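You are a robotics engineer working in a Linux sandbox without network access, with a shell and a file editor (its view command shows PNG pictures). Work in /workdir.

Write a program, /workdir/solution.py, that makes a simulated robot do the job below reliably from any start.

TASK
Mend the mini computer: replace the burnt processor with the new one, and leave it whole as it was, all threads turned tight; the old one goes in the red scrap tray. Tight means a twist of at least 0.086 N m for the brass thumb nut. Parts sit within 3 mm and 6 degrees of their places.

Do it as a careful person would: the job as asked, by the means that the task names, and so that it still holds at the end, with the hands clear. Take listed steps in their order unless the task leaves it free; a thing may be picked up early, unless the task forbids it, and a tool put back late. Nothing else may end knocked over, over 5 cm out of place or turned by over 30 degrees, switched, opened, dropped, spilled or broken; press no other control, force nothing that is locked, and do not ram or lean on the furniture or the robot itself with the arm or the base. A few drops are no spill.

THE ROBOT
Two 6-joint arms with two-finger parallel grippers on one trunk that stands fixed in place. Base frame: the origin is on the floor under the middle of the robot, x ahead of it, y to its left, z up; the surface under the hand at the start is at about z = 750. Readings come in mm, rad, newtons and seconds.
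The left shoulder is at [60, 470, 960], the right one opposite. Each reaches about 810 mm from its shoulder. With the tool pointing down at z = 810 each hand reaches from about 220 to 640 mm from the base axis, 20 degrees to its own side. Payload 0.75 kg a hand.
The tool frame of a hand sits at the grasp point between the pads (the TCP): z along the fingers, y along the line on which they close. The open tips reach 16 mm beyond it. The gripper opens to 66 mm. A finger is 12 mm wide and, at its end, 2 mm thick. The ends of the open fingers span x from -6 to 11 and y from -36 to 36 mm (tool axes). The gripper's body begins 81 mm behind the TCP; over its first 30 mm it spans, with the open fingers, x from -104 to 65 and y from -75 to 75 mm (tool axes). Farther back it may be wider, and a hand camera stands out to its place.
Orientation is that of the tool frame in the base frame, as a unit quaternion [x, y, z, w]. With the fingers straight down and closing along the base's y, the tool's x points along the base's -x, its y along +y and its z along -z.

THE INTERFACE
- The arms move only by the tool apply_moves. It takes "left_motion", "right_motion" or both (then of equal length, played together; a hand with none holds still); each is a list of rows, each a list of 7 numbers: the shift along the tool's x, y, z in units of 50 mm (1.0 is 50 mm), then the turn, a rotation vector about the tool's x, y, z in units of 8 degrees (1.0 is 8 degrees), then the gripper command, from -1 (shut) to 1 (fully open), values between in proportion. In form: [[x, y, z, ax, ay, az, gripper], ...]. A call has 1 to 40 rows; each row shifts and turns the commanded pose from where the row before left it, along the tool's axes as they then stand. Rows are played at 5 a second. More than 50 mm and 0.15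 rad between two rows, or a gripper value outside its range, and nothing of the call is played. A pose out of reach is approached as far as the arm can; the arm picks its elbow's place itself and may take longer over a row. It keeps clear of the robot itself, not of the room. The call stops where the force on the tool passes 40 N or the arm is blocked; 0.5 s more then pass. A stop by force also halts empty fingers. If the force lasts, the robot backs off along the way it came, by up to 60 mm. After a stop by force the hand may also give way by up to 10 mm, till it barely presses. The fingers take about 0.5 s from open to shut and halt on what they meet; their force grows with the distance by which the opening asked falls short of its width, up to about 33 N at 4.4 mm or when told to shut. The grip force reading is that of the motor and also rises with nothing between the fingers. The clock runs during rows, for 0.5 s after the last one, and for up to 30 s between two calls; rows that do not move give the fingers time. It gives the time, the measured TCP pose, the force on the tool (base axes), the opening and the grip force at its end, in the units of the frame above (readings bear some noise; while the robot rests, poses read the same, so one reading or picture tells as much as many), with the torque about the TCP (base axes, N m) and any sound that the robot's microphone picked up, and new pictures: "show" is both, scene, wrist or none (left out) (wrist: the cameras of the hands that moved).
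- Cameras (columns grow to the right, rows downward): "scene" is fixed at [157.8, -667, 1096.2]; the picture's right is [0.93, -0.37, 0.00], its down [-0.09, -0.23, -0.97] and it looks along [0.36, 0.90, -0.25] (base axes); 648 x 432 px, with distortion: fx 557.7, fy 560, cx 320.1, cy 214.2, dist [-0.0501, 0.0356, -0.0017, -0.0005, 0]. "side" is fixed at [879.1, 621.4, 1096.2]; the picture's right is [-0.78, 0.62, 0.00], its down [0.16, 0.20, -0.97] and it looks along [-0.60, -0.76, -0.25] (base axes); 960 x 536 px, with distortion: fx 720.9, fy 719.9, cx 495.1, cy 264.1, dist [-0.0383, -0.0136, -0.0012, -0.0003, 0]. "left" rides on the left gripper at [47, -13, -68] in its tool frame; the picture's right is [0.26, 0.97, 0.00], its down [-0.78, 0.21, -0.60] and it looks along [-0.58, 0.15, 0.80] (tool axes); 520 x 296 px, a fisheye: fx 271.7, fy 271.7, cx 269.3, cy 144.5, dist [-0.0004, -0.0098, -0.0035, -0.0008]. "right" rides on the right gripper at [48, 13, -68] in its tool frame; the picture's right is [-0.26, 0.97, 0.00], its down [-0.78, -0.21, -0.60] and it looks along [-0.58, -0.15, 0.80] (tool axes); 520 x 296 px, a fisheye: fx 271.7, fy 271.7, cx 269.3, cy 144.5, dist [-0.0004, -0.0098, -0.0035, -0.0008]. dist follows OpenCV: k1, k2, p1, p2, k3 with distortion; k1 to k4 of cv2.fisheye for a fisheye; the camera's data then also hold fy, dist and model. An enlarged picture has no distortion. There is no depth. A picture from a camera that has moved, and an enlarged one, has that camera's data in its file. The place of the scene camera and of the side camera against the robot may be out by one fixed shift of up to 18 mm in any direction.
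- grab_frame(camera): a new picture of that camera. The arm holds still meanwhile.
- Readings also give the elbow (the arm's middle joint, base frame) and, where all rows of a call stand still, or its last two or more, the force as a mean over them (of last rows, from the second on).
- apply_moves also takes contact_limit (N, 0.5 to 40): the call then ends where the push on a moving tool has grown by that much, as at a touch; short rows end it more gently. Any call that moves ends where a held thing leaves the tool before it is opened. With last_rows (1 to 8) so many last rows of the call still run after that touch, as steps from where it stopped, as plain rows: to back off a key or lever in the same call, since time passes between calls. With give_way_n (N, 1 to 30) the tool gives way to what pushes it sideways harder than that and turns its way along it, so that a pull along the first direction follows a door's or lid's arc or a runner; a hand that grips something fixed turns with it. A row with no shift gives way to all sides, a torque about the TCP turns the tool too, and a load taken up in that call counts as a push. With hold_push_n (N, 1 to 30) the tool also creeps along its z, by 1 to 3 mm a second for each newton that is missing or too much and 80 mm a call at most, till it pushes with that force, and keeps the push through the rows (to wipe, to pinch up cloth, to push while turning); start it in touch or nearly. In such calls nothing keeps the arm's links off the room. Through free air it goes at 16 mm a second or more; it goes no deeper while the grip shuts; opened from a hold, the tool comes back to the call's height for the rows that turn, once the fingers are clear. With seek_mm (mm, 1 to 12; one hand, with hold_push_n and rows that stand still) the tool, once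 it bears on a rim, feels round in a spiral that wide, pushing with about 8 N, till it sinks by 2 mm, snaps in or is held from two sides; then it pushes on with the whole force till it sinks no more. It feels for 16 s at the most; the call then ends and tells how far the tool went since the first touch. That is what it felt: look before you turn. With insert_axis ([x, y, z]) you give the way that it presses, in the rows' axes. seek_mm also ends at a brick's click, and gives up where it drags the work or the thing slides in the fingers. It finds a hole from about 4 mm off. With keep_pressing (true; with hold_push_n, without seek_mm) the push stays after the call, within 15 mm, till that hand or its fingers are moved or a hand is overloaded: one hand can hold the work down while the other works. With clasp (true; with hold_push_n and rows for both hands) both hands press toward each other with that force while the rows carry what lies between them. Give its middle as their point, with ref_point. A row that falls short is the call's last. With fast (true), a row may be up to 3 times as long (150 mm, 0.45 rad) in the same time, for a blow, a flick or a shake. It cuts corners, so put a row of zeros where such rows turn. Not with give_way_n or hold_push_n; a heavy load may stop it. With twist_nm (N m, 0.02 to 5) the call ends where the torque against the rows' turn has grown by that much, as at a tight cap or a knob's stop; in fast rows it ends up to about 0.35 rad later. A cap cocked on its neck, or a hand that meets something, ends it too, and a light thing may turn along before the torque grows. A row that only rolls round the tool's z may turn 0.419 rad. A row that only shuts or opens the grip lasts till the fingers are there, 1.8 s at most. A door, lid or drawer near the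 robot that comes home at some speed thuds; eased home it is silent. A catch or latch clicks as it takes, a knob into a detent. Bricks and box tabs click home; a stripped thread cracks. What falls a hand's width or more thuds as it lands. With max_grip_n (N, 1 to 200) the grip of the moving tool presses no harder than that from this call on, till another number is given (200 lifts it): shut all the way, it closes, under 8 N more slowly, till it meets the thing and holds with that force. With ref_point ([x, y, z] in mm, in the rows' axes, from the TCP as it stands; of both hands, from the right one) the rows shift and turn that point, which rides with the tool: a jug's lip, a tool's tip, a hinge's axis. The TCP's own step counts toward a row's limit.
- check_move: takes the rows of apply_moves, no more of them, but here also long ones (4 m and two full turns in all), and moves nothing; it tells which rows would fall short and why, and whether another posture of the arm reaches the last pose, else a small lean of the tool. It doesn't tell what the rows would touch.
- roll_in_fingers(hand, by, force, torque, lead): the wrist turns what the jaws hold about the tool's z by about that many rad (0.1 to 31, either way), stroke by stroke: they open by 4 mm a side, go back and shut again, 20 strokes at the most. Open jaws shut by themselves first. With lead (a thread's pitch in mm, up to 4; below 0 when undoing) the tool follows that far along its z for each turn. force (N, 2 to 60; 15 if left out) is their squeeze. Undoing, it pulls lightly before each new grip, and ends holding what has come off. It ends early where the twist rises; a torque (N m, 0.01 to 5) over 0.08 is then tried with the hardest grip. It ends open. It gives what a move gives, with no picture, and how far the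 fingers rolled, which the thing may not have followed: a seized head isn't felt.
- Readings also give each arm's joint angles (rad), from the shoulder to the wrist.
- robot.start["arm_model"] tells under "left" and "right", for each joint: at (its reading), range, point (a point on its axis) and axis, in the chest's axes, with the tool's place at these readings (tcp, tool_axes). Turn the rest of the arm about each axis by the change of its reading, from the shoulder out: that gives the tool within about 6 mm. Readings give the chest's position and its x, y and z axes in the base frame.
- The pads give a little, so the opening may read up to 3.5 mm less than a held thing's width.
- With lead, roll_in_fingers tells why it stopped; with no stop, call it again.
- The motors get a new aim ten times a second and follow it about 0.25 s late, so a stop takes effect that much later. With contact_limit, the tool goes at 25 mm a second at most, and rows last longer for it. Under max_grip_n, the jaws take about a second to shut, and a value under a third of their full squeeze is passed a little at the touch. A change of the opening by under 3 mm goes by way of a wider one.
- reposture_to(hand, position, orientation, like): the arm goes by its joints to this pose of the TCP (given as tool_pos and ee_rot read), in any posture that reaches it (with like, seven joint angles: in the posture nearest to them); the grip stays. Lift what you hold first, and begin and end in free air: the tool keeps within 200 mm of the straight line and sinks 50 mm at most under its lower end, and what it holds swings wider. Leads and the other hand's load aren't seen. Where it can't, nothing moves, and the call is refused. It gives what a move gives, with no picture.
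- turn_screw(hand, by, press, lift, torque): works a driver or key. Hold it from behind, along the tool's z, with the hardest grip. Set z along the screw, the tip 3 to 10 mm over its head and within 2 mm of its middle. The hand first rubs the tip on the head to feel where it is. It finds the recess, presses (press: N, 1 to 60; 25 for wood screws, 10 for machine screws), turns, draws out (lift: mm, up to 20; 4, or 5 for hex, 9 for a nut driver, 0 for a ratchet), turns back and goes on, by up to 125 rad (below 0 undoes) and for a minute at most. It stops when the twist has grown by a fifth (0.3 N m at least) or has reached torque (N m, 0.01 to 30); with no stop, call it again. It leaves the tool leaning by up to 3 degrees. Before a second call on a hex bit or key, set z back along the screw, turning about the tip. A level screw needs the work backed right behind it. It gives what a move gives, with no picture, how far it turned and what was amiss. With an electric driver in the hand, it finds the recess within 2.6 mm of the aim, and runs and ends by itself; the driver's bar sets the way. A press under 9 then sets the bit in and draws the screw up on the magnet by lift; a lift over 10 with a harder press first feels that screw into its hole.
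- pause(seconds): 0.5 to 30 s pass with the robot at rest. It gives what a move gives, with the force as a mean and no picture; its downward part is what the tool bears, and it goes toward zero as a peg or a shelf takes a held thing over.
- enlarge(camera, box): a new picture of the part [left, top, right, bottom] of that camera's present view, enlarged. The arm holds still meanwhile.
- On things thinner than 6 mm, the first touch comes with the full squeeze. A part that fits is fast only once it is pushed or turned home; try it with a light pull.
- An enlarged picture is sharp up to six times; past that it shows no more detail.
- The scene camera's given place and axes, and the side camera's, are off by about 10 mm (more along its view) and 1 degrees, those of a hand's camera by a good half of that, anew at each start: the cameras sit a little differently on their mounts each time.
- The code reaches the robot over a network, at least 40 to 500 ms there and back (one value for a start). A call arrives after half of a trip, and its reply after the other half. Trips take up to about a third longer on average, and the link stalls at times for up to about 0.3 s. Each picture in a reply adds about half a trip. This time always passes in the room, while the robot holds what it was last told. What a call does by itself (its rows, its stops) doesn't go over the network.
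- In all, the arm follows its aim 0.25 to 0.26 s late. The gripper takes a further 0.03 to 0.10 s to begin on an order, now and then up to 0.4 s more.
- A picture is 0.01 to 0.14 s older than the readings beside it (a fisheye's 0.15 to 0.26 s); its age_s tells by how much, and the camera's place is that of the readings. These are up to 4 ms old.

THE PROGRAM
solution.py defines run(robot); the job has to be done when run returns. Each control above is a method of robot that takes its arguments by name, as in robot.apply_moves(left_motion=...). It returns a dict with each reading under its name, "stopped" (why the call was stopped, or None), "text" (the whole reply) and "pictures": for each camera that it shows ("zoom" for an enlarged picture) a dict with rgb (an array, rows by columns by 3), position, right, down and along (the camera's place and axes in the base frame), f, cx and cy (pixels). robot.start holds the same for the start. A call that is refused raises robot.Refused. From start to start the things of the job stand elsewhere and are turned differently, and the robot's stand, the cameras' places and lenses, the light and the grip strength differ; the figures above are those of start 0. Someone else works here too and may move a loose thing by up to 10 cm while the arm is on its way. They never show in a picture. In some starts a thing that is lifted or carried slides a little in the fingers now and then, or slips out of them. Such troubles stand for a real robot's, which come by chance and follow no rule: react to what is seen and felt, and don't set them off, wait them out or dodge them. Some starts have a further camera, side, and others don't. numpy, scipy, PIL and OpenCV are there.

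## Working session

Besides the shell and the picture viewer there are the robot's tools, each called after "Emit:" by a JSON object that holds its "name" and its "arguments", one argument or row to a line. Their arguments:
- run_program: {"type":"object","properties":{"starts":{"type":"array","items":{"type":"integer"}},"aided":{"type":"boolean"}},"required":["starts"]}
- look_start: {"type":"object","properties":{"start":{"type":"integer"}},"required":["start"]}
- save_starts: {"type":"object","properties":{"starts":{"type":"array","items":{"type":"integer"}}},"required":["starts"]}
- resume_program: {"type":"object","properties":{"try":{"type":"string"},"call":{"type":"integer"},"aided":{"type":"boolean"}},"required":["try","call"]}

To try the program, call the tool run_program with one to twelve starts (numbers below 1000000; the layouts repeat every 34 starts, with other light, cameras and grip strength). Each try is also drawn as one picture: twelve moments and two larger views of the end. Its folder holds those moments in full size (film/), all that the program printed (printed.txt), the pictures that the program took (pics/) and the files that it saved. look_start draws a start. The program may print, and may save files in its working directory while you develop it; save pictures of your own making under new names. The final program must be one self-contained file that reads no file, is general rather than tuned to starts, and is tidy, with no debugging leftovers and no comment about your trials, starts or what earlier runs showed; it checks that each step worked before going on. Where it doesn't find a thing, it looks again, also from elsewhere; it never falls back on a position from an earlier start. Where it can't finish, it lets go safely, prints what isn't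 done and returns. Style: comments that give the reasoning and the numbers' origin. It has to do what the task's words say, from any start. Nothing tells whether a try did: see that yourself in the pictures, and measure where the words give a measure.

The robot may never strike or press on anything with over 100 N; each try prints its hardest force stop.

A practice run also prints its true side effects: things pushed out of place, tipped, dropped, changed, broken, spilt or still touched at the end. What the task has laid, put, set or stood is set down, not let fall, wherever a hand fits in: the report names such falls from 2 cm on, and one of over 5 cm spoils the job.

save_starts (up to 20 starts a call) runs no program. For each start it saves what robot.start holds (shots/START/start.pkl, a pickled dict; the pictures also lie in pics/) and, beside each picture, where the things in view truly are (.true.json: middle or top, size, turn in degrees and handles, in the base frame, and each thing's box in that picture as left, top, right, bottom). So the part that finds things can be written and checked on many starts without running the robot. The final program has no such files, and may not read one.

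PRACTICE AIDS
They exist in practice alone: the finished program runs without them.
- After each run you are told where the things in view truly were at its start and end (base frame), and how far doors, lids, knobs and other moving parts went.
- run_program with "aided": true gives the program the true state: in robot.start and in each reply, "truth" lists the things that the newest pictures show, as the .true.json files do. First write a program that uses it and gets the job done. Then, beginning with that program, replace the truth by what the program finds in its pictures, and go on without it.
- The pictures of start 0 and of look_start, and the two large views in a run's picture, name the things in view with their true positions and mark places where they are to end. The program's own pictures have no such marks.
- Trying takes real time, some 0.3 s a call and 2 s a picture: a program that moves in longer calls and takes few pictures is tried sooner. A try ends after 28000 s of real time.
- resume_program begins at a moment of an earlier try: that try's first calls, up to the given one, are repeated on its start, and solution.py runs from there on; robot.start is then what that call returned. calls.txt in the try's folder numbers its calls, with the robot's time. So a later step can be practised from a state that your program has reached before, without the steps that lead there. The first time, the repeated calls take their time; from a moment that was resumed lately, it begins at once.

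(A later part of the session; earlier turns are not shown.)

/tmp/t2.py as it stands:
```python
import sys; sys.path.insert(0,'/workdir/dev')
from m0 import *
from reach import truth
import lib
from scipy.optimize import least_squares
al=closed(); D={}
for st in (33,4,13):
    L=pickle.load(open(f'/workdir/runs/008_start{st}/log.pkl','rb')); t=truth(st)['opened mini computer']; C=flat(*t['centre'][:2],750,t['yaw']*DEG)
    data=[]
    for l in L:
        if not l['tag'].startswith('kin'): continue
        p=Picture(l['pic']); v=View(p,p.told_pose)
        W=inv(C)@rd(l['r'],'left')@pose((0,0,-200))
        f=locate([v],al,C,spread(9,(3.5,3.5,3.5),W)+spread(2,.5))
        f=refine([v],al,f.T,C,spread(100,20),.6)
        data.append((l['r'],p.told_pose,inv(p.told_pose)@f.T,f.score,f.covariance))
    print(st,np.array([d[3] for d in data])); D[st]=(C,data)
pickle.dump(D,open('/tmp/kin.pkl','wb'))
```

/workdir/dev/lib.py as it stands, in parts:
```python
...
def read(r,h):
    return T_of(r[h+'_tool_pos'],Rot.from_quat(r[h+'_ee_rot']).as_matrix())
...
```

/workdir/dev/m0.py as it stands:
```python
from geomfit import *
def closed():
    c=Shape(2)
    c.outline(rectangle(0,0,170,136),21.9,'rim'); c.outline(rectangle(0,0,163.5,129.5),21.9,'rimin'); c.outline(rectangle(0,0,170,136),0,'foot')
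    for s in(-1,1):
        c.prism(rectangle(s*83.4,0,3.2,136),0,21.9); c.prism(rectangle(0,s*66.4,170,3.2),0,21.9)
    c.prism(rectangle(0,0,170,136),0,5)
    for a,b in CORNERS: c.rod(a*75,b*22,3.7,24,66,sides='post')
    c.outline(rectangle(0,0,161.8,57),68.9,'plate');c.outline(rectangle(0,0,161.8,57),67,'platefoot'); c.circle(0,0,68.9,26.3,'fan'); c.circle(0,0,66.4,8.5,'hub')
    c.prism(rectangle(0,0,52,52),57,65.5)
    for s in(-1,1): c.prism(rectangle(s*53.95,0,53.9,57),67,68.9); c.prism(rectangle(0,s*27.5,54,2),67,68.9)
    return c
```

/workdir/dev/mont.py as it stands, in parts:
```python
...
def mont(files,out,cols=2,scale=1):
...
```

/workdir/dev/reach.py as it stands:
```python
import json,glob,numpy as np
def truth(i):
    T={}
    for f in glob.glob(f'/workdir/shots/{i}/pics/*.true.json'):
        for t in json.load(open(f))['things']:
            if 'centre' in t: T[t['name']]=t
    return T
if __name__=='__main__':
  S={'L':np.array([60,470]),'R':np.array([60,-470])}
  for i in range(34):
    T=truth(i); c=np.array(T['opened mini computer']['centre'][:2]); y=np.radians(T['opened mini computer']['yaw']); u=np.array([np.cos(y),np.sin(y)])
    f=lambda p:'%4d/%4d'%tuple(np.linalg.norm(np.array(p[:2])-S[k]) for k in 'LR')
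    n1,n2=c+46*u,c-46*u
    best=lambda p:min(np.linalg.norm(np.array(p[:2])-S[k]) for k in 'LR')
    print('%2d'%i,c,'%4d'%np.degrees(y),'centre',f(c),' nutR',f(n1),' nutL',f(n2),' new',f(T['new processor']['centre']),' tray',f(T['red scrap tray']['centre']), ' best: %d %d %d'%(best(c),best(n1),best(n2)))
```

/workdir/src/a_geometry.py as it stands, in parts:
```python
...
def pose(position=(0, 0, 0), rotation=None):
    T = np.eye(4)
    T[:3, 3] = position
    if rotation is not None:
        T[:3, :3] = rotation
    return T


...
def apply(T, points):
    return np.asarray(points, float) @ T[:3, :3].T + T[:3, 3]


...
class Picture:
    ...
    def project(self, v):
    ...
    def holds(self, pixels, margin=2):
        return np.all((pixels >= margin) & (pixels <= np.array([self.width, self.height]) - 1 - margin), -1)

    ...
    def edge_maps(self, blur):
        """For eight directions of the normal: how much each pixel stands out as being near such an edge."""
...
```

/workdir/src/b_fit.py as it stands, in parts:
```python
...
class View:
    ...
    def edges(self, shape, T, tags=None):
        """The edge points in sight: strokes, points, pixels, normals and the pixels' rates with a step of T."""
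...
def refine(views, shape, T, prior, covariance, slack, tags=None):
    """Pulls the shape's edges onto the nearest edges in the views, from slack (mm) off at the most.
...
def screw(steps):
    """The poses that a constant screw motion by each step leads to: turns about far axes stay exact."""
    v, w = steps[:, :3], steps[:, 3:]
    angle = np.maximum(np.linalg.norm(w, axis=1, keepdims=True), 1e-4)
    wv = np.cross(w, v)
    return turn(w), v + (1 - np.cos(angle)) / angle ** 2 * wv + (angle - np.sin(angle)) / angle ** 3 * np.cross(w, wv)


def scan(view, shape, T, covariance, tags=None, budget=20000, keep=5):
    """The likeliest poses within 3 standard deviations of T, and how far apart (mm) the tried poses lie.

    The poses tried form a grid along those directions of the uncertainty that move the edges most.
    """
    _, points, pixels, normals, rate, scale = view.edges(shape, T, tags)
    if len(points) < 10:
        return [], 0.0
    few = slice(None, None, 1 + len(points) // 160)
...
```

View /tmp/m.png

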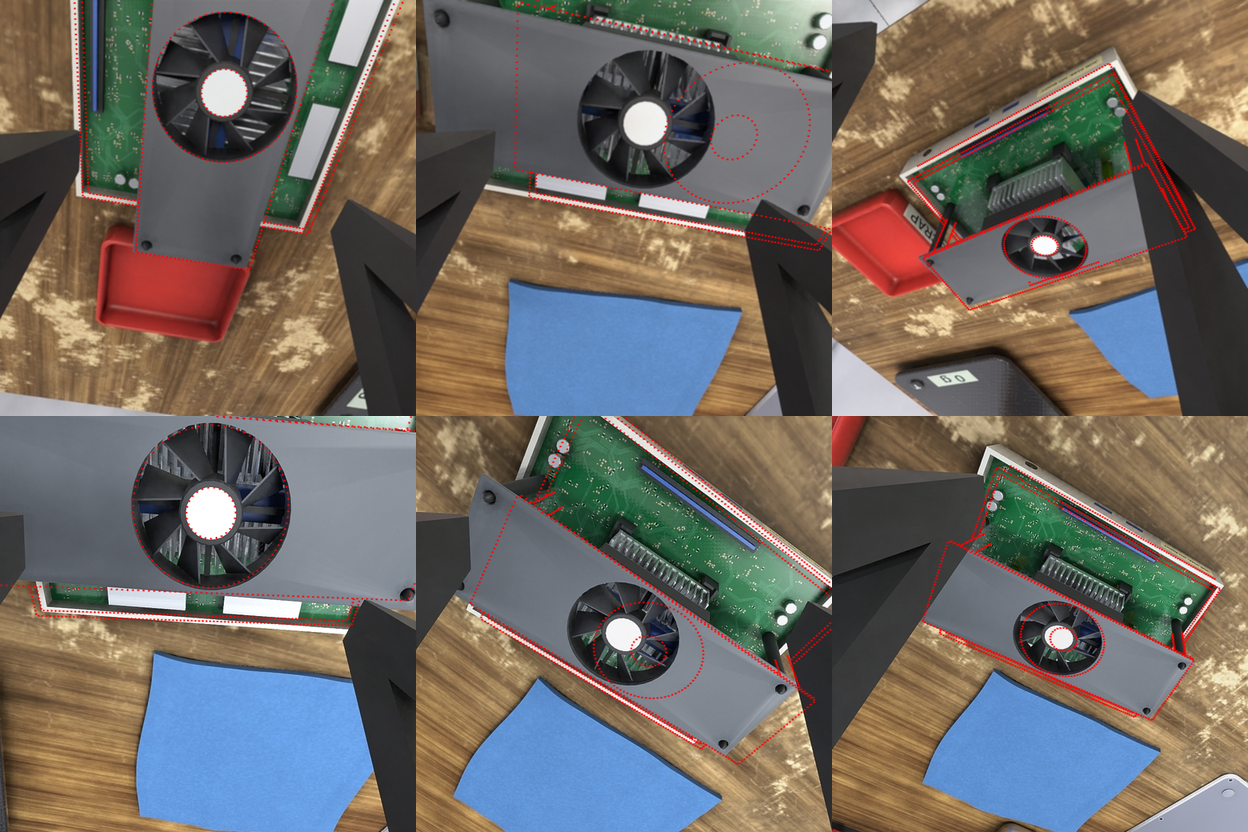

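```bash
cd /workdir; python3 - <<'E'
s=open('src/b_fit.py').read()
s=s[:s.index('def scan(')]+'''def scan(view, shape, T, covariance, tags, budget, keep):
    """The likeliest poses within 3 standard deviations of T, the grid's pitch (mm) and the uncertainty it leaves.

    The poses tried form a grid along those directions of the uncertainty that move the edges most.
    """
    _, points, pixels, normals, rate, scale = view.edges(shape, T, tags)
    if len(points) < 10:
        return [], 0.0, covariance
    few = slice(None, None, 1 + len(points) // 160)
    points, normals, rate, scale = points[few], normals[few], rate[few], np.median(scale)
    root = np.linalg.cholesky(covariance)
    _, effect, axes = np.linalg.svd(rate.reshape(-1, 6) @ root / np.sqrt(len(points)), full_matrices=False)
    axes = axes @ root.T
    pitch = 3.0
    while np.prod(2 * np.round(3 * effect / pitch) + 1) > budget:
        pitch *= 1.1
    counts = np.round(3 * effect / pitch).astype(int)
    grid = np.stack(np.meshgrid(*[np.arange(-n, n + 1) * pitch / e for n, e in zip(counts, effect)], indexing="ij"), -1)
    inside = np.linalg.norm(grid, axis=-1) < 3.7
    R, p = screw(grid[inside] @ axes)
    moved = apply(inv(view.camera) @ T, points @ R.transpose(0, 2, 1) + p[:, None]).astype(np.float32)
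    pixels = view.picture.project(moved)
    seen = view.picture.holds(pixels, 0)
    u, v = np.moveaxis(np.where(seen[..., None], pixels + 0.5, 0).astype(int), -1, 0)
    sectors = np.round(np.arctan2(normals[:, 1], normals[:, 0]) / (np.pi / 8)).astype(int) % 8
    scores, index = np.zeros(inside.shape), np.zeros(inside.shape, int)
    scores[inside] = (view.picture.edge_maps(0.5 * pitch)[sectors, v, u] * seen).mean(1)
    index[inside] = np.arange(len(p))
    tops = np.argwhere((scores == ndimage.maximum_filter(scores, 3)) & (scores > 0))
    tops = sorted(map(tuple, tops), key=lambda top: -scores[top])[:keep]
    left = axes.T @ np.diag(np.minimum(1, 0.6 * pitch / effect) ** 2) @ axes
    return [T @ pose(p[index[top]], R[index[top]]) for top in tops], pitch / scale, left


def locate(views, shape, T, covariance, tags=None, budget=20000):
    """The best fit of the shape near T, however many edges of other things lie between."""
    view = views[0]
    starts, pitch, left = scan(view, shape, T, covariance, tags, budget, 5)
    fits = [refine(views, shape, start, T, covariance, max(0.6, 1.2 * pitch), tags) for start in [T] + starts]
    if pitch > 1.5:
        # A coarse grid tells roughly where to look: a finer one goes round each of its best places.
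        for start in starts:
            nearer, fine, _ = scan(view, shape, start, left, tags, budget // 3, 2)
            fits += [refine(views, shape, near, T, covariance, max(0.6, 1.2 * fine), tags) for near in nearer]
    most = max(1, np.median([fit.count for fit in fits]))
    best = max(fits, key=lambda fit: fit.score * min(1, fit.count / most))
    return refine(views, shape, best.T, T, covariance, 0.6, tags)
'''
open('src/b_fit.py','w').write(s)
E
time python3 /tmp/t2.py;  python3 /tmp/t3.py | grep -A1 -E " [02] rms"; python3 - <<'E'
import sys; sys.path.insert(0,'/workdir/dev')
from v import *
ims=[]
for st,ks in ((33,(0,1,3,7)),(4,(0,1,3,7))):
    L=[l for l in pickle.load(open(f'/workdir/runs/008_start{st}/log.pkl','rb')) if l['tag'].startswith('fing')]
    ims+=[(255*(L[k]['pic']['rgb']/255)**.6).astype(np.uint8) for k in ks]
mont(ims,'/tmp/m.png',4,.7)
E
```

```text
33 [0.83 0.88 0.83 0.47 0.85 0.92 0.85 0.82 0.62 0.84 0.81 0.77 0.75 0.84 0.73 0.8  0.74 0.7  0.7  0.69 0.78 0.85]
4 [0.9  0.92 0.86 0.6  0.88 0.9  0.86 0.87 0.75 0.93 0.81 0.57 0.9  0.82 0.7  0.83 0.85 0.75 0.74 0.73 0.86 0.91]
13 [0.92 0.56 0.88 0.49 0.85 0.86 0.86 0.89 0.54 0.94 0.82 0.71 0.87 0.8  0.61 0.84 0.75 0.75 0.72 0.65 0.89 0.87]
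33 0 rms [0.53 0.67 0.87 0.07 0.09 0.05] dq [ 1.99  1.71 -1.63 -5.98  1.17 -2.83] X [-3.16  0.8  -5.82] [ 0.24 -0.53  0.02] 
     k [0. 0. 0. 0. 0. 0.] b [0. 0. 0. 0. 0. 0.]
--
33 2 rms [0.48 0.58 0.55 0.09 0.1  0.05] dq [ 1.96  2.86 -2.45 -5.99  0.77 -2.8 ] X [-3.18  2.16 -7.77] [ 0.2  -0.53  0.03] 
     k [-0.    0.95 -1.54  0.91  0.44  0.  ] b [ 0.01  0.13 -0.17  0.01  0.17 -0.  ]
4 0 rms [1.14 1.76 1.19 0.22 0.19 0.48] dq [ 0.08 -0.6   0.26  0.65 -1.02  1.17] X [ 2.96  1.31 22.92] [0.23 0.03 0.25] 
     k [0. 0. 0. 0. 0. 0.] b [0. 0. 0. 0. 0. 0.]
--
4 2 rms [1.01 1.25 1.   0.17 0.15 0.43] dq [ 0.05  0.33 -1.8   0.67 -1.39  0.86] X [ 3.07  2.22 21.11] [0.25 0.01 0.26] 
     k [ 0.    1.09 -4.45 -0.51 -0.22  0.01] b [ 0.02 -0.32  0.49  0.03 -0.4   0.32]
13 0 rms [0.76 1.36 1.17 0.15 0.11 0.36] dq [ 0.04 -0.64  0.86  1.72 -2.11 -1.06] X [-0.75  1.23  1.19] [-0.59  0.06  0.17] 
     k [0. 0. 0. 0. 0. 0.] b [0. 0. 0. 0. 0. 0.]
--
13 2 rms [0.72 1.04 0.89 0.15 0.14 0.35] dq [ 0.01 -1.57  1.41  1.72 -1.74 -1.11] X [-0.62 -0.23  3.01] [-0.52  0.03  0.19] 
     k [ 0.   -0.69  1.06 -3.74 -2.79 -0.  ] b [-0.02 -0.23  0.32  0.04 -0.23 -0.15]
real	1m11.055s
user	1m10.420s
sys	0m0.740s
```

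View /tmp/m.png

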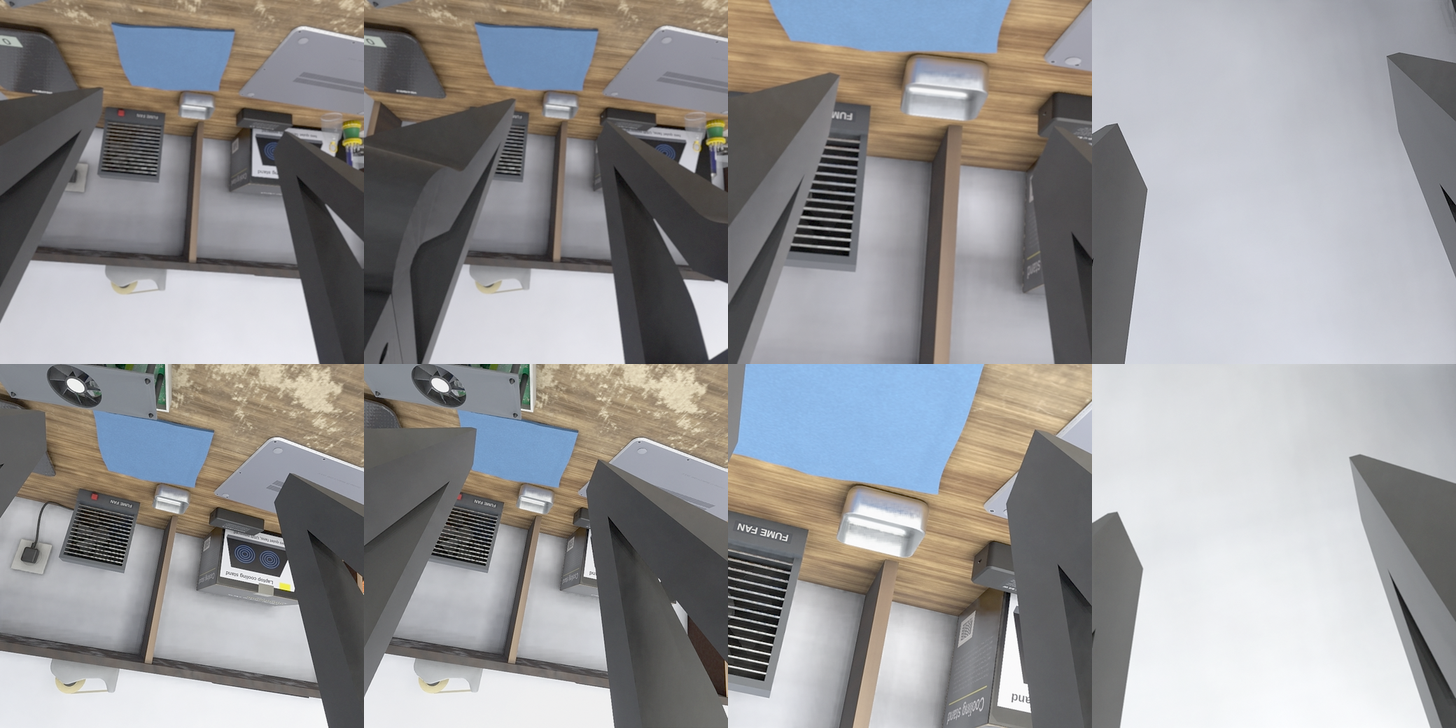

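```bash
cd /workdir && ls -la . src dev runs && cat src/a_geometry.py
```

```text
.:
total 40
drwxr-xr-x  8 agent agent 4096 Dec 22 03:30 .
drwxr-xr-x 22 root  root  4096 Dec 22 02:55 ..
drwxr-xr-x  3 agent agent 4096 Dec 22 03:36 dev
drwxr-xr-x  2 agent agent 4096 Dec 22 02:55 pics
drwxr-xr-x 10 agent agent 4096 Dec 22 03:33 runs
drwxr-xr-x 42 agent agent 4096 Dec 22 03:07 shots
-rw-r--r--  1 agent agent 1337 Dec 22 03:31 solution.py
drwxr-xr-x  2 agent agent 4096 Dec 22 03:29 src
drwxr-xr-x  3 agent agent 4096 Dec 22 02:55 start0

dev:
total 48
drwxr-xr-x 3 agent agent 4096 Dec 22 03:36 .
drwxr-xr-x 8 agent agent 4096 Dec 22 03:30 ..
drwxr-xr-x 2 agent agent 4096 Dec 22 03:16 __pycache__
-rw-r--r-- 1 agent agent 2613 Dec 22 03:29 geomfit.py
-rw-r--r-- 1 agent agent 4179 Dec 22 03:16 lib.py
-rw-r--r-- 1 agent agent  744 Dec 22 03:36 m0.py
-rw-r--r-- 1 agent agent  639 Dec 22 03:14 mont.py
-rw-r--r-- 1 agent agent 1058 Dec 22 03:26 plot.py
-rw-r--r-- 1 agent agent  863 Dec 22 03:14 reach.py
-rw-r--r-- 1 agent agent 1520 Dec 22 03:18 top.py
-rw-r--r-- 1 agent agent 1961 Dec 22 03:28 v.py

runs:
total 40
drwxr-xr-x 10 agent agent 4096 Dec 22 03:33 .
drwxr-xr-x  8 agent agent 4096 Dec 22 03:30 ..
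drwxr-xr-x  4 agent agent 4096 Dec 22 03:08 003_start0
drwxr-xr-x  4 agent agent 4096 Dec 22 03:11 004_start0
drwxr-xr-x  4 agent agent 4096 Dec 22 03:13 005_start0
drwxr-xr-x  4 agent agent 4096 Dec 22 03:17 006_start0
drwxr-xr-x  4 agent agent 4096 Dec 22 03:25 007_start0
drwxr-xr-x  4 agent agent 4096 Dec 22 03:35 008_start13
drwxr-xr-x  4 agent agent 4096 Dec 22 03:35 008_start33
drwxr-xr-x  4 agent agent 4096 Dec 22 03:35 008_start4

src:
total 32
drwxr-xr-x 2 agent agent  4096 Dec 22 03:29 .
drwxr-xr-x 8 agent agent  4096 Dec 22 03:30 ..
-rw-r--r-- 1 agent agent 10277 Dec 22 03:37 a_geometry.py
-rw-r--r-- 1 agent agent  9492 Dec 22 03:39 b_fit.py
import time

import cv2
import numpy as np
from scipy import ndimage
from scipy.spatial import ConvexHull
from scipy.spatial.transform import Rotation


# ----------------------------------------------------------------------------
# Poses: 4 x 4 matrices, millimetres
# ----------------------------------------------------------------------------

def pose(position=(0, 0, 0), rotation=None):
    T = np.eye(4)
    T[:3, 3] = position
    if rotation is not None:
        T[:3, :3] = rotation
    return T


def turn(rotvec):
    return Rotation.from_rotvec(rotvec).as_matrix()


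def turn_of(R):
    return Rotation.from_matrix(R[:3, :3]).as_rotvec()


def flat(x, y, z, yaw=0.0):
    """The pose of a thing that lies level."""
    return pose((x, y, z), turn((0, 0, yaw)))


def inv(T):
    return pose(-T[:3, :3].T @ T[:3, 3], T[:3, :3].T)


def apply(T, points):
    return np.asarray(points, float) @ T[:3, :3].T + T[:3, 3]


def nudge(T, step):
    """T shifted by step[:3] and turned by step[3:], both in its own axes."""
    return T @ pose(step[:3], turn(step[3:]))


def gap_between(A, B):
    """The step with which nudge() takes A to B."""
    D = inv(A) @ B
    return np.r_[D[:3, 3], turn_of(D)]


def yaw_of(T):
    return float(np.arctan2(T[1, 0] - T[0, 1], T[0, 0] + T[1, 1]))


def tilt_of(T):
    return float(np.arccos(np.clip(T[2, 2], -1, 1)))


def wrap(angle, period=2 * np.pi):
    return (angle + period / 2) % period - period / 2


def unit(v):
    return v / np.maximum(np.linalg.norm(v, axis=-1, keepdims=True), 1e-9)


DEG = np.pi / 180


# ----------------------------------------------------------------------------
# Pictures
# ----------------------------------------------------------------------------

FAINT_EDGE = 3.0        # slope of tone per pixel; the cameras' grain alone gives about 1


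class Picture:
    """A picture with its lens. All points are given in the camera's own axes."""

    def __init__(self, data):
        self.rgb = np.ascontiguousarray(data["rgb"])
        self.height, self.width = self.rgb.shape[:2]
        self.f = np.array([data["f"], data.get("fy", data["f"])], float)
        self.centre = np.array([data["cx"], data["cy"]], float)
        self.model, self.dist = data.get("model"), data.get("dist")
        axes = np.array([data["right"], data["down"], data["along"]], float).T
        self.told_pose = pose(data["position"], Rotation.from_matrix(axes).as_matrix())
        self.tone = cv2.GaussianBlur(self.rgb.astype(np.float32), (0, 0), 0.7)
        self.maps = {}

    def project(self, v):
        r, z = np.hypot(v[..., 0], v[..., 1]), v[..., 2]
        k = self.dist
        if self.model == "fisheye":
            angle = np.arctan2(r, z)
            a2 = angle ** 2
            radius = angle * (1 + a2 * (k[0] + a2 * (k[1] + a2 * (k[2] + a2 * k[3]))))
            xy, seen = v[..., :2] * (radius / np.maximum(r, 1e-9))[..., None], angle < 1.05
        else:
            xy, seen = v[..., :2] / np.maximum(z, 1e-3)[..., None], z > 1
            if k is not None:
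                x, y = xy[..., 0], xy[..., 1]
                r2 = x * x + y * y
                s = 1 + r2 * (k[0] + r2 * (k[1] + r2 * k[4]))
                xy = np.stack([x * s + 2 * k[2] * x * y + k[3] * (r2 + 2 * x * x),
                               y * s + 2 * k[3] * x * y + k[2] * (r2 + 2 * y * y)], -1)
                seen &= r2 < 1
        return np.where(seen[..., None], xy * self.f + self.centre, -1e4)

    def rays(self, pixels):
        """Unit rays through pixels: project() undone by iteration."""
        want = (np.asarray(pixels, float) - self.centre) / self.f
        xy = want.copy()
        for _ in range(8):
            if self.model == "fisheye":
                angle = np.linalg.norm(xy, axis=-1, keepdims=True)
                v = np.concatenate([xy * np.sinc(angle / np.pi), np.cos(angle)], -1)
            else:
                v = np.concatenate([xy, np.ones_like(xy[..., :1])], -1)
            got = self.project(v * 100)
            xy += np.where(got > -1e4, want - (got - self.centre) / self.f, 0)
        return unit(v)

    def holds(self, pixels, margin=2):
        return np.all((pixels >= margin) & (pixels <= np.array([self.width, self.height]) - 1 - margin), -1)

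    def sample(self, pixels, image=None):
        """Values at a two-dimensional array of pixel places."""
        pixels = pixels.astype(np.float32)
        return cv2.remap(self.tone if image is None else image, pixels[..., 0], pixels[..., 1],
                         cv2.INTER_LINEAR, borderMode=cv2.BORDER_REPLICATE)

    def edge_maps(self, blur):
        """For eight directions of the normal: how much each pixel stands out as being near such an edge."""
        blur = round(blur * 2) / 2
        if blur not in self.maps:
            tone = cv2.GaussianBlur(16 * np.sqrt(self.tone + 4), (0, 0), max(0.5, blur / 5))
            gx, gy = (cv2.Sobel(tone, cv2.CV_32F, *d, scale=1 / 8) for d in ((1, 0), (0, 1)))
            xx, xy, yy = (cv2.GaussianBlur((a * b).sum(-1), (0, 0), 1.5) for a, b in ((gx, gx), (gx, gy), (gy, gy)))
            maps = []
            for a in np.arange(8) * np.pi / 4:
                energy = np.maximum((xx - yy) * np.cos(a) + 2 * xy * np.sin(a) - 0.6 * (xx + yy), 0).astype(np.float32)
                strong = cv2.GaussianBlur(energy / (energy + 1.6 * FAINT_EDGE ** 2), (0, 0), blur)
                maps.append(strong - cv2.GaussianBlur(strong, (0, 0), 3 * blur + 3))
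            self.maps[blur] = np.array(maps)
        return self.maps[blur]


# ----------------------------------------------------------------------------
# Shapes: convex solids that hide things, and edges to look for
# ----------------------------------------------------------------------------

class Shape:
    def __init__(self, spacing=1.5):
        self.spacing = spacing
        self.solids, self.rods = [], []
        self.points, self.tangents, self.strokes = np.zeros((0, 3)), np.zeros((0, 3)), np.zeros(0, int)
        self.tags = []

    def _stroke(self, points, tangents, tag):
        self.points = np.vstack([self.points, points])
        self.tangents = np.vstack([self.tangents, unit(tangents)])
        self.strokes = np.r_[self.strokes, np.full(len(points), len(self.tags))]
        self.tags.append(tag)

    def line(self, a, b, tag):
        a, b = np.array(a, float), np.array(b, float)
        n = max(1, round(np.linalg.norm(b - a) / self.spacing))
        self._stroke(a + np.outer((np.arange(n) + 0.5) / n, b - a), np.tile(b - a, (n, 1)), tag)

    def outline(self, corners, z, tag):
        for a, b in zip(corners, np.roll(corners, -1, 0)):
            self.line((*a, z), (*b, z), tag)

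    def circle(self, x, y, z, radius, tag):
        a = np.linspace(0, 2 * np.pi, max(12, round(2 * np.pi * radius / self.spacing)), endpoint=False)
        c, s = np.cos(a), np.sin(a)
        self._stroke(np.c_[x + radius * c, y + radius * s, z + 0 * a], np.c_[-s, c, 0 * a], tag)

    def solid(self, vertices):
        vertices = np.asarray(vertices, float)
        planes = np.unique(ConvexHull(vertices).equations.round(4), axis=0)
        middle = vertices.mean(0)
        self.solids.append((planes, middle, np.linalg.norm(vertices - middle, axis=1).max()))

    def prism(self, corners, z0, z1, top=None, foot=None, sides=None):
        """An upright prism; top, foot and sides are the tags of those of its edges that are looked for."""
        self.solid([(*c, z) for c in corners for z in (z0, z1)])
        if top:
            self.outline(corners, z1, top)
        if foot:
            self.outline(corners, z0, foot)
        for c in corners if sides else ():
            self.line((*c, z0), (*c, z1), sides)

    def rod(self, x, y, radius, z0, z1, top=None, foot=None, sides=None):
        """An upright cylinder. Where its sides' outline lies depends on the view."""
        self.prism(polygon(x, y, radius, 12), z0, z1)
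        if top:
            self.circle(x, y, z1, radius, top)
        if foot:
            self.circle(x, y, z0, radius, foot)
        if sides:
            self.rods.append((x, y, radius, z0, z1, len(self.tags)))
            self.tags += [sides, sides]

    def edges(self, eye):
        """Points, tangents and stroke numbers of all edges, seen from the point eye."""
        points, tangents, strokes = [self.points], [self.tangents], [self.strokes]
        for x, y, radius, z0, z1, stroke in self.rods:
            n = max(1, round((z1 - z0) / self.spacing))
            dx, dy = eye[0] - x, eye[1] - y
            if np.hypot(dx, dy) < 1.5 * radius:
                continue
            for k, side in enumerate((-1, 1)):
                a = np.arctan2(dy, dx) + side * np.arccos(radius / np.hypot(dx, dy))
                points.append(np.c_[np.full(n, x + radius * np.cos(a)), np.full(n, y + radius * np.sin(a)),
                                    z0 + (z1 - z0) * (np.arange(n) + 0.5) / n])
                tangents.append(np.tile([0.0, 0, 1], (n, 1)))
                strokes.append(np.full(n, stroke + k))
        return np.vstack(points), np.vstack(tangents), np.concatenate(strokes)

    def hides(self, eye, points, swell=-0.05):
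        """Which points lie behind one of the solids, each made larger by swell."""
        hidden = np.zeros(len(points), bool)
        way = points - eye
        length = np.linalg.norm(way, axis=1)
        for planes, middle, radius in self.solids:
            along = way @ (middle - eye) / length
            near = ~hidden & (np.sum((middle - eye) ** 2) - along ** 2 < (radius + abs(swell)) ** 2)
            if not near.any():
                continue
            rate = way[near] @ planes[:, :3].T
            room = swell - planes[:, 3] - planes[:, :3] @ eye
            t = room / np.where(np.abs(rate) < 1e-9, 1e-9, rate)
            enter = np.where(rate < 0, t, 0).max(1)
            hidden[near] = enter < np.where(rate >= 0, t, 1).min(1).clip(max=1)
        return hidden


def rectangle(x, y, length, width):
    return np.array([(x + a * length / 2, y + b * width / 2) for a, b in CORNERS])


def polygon(x, y, radius, n, start=0.0):
    a = start + np.arange(n) * 2 * np.pi / n
    return np.c_[x + radius * np.cos(a), y + radius * np.sin(a)]


CORNERS = ((-1, -1), (1, -1), (1, 1), (-1, 1))
```

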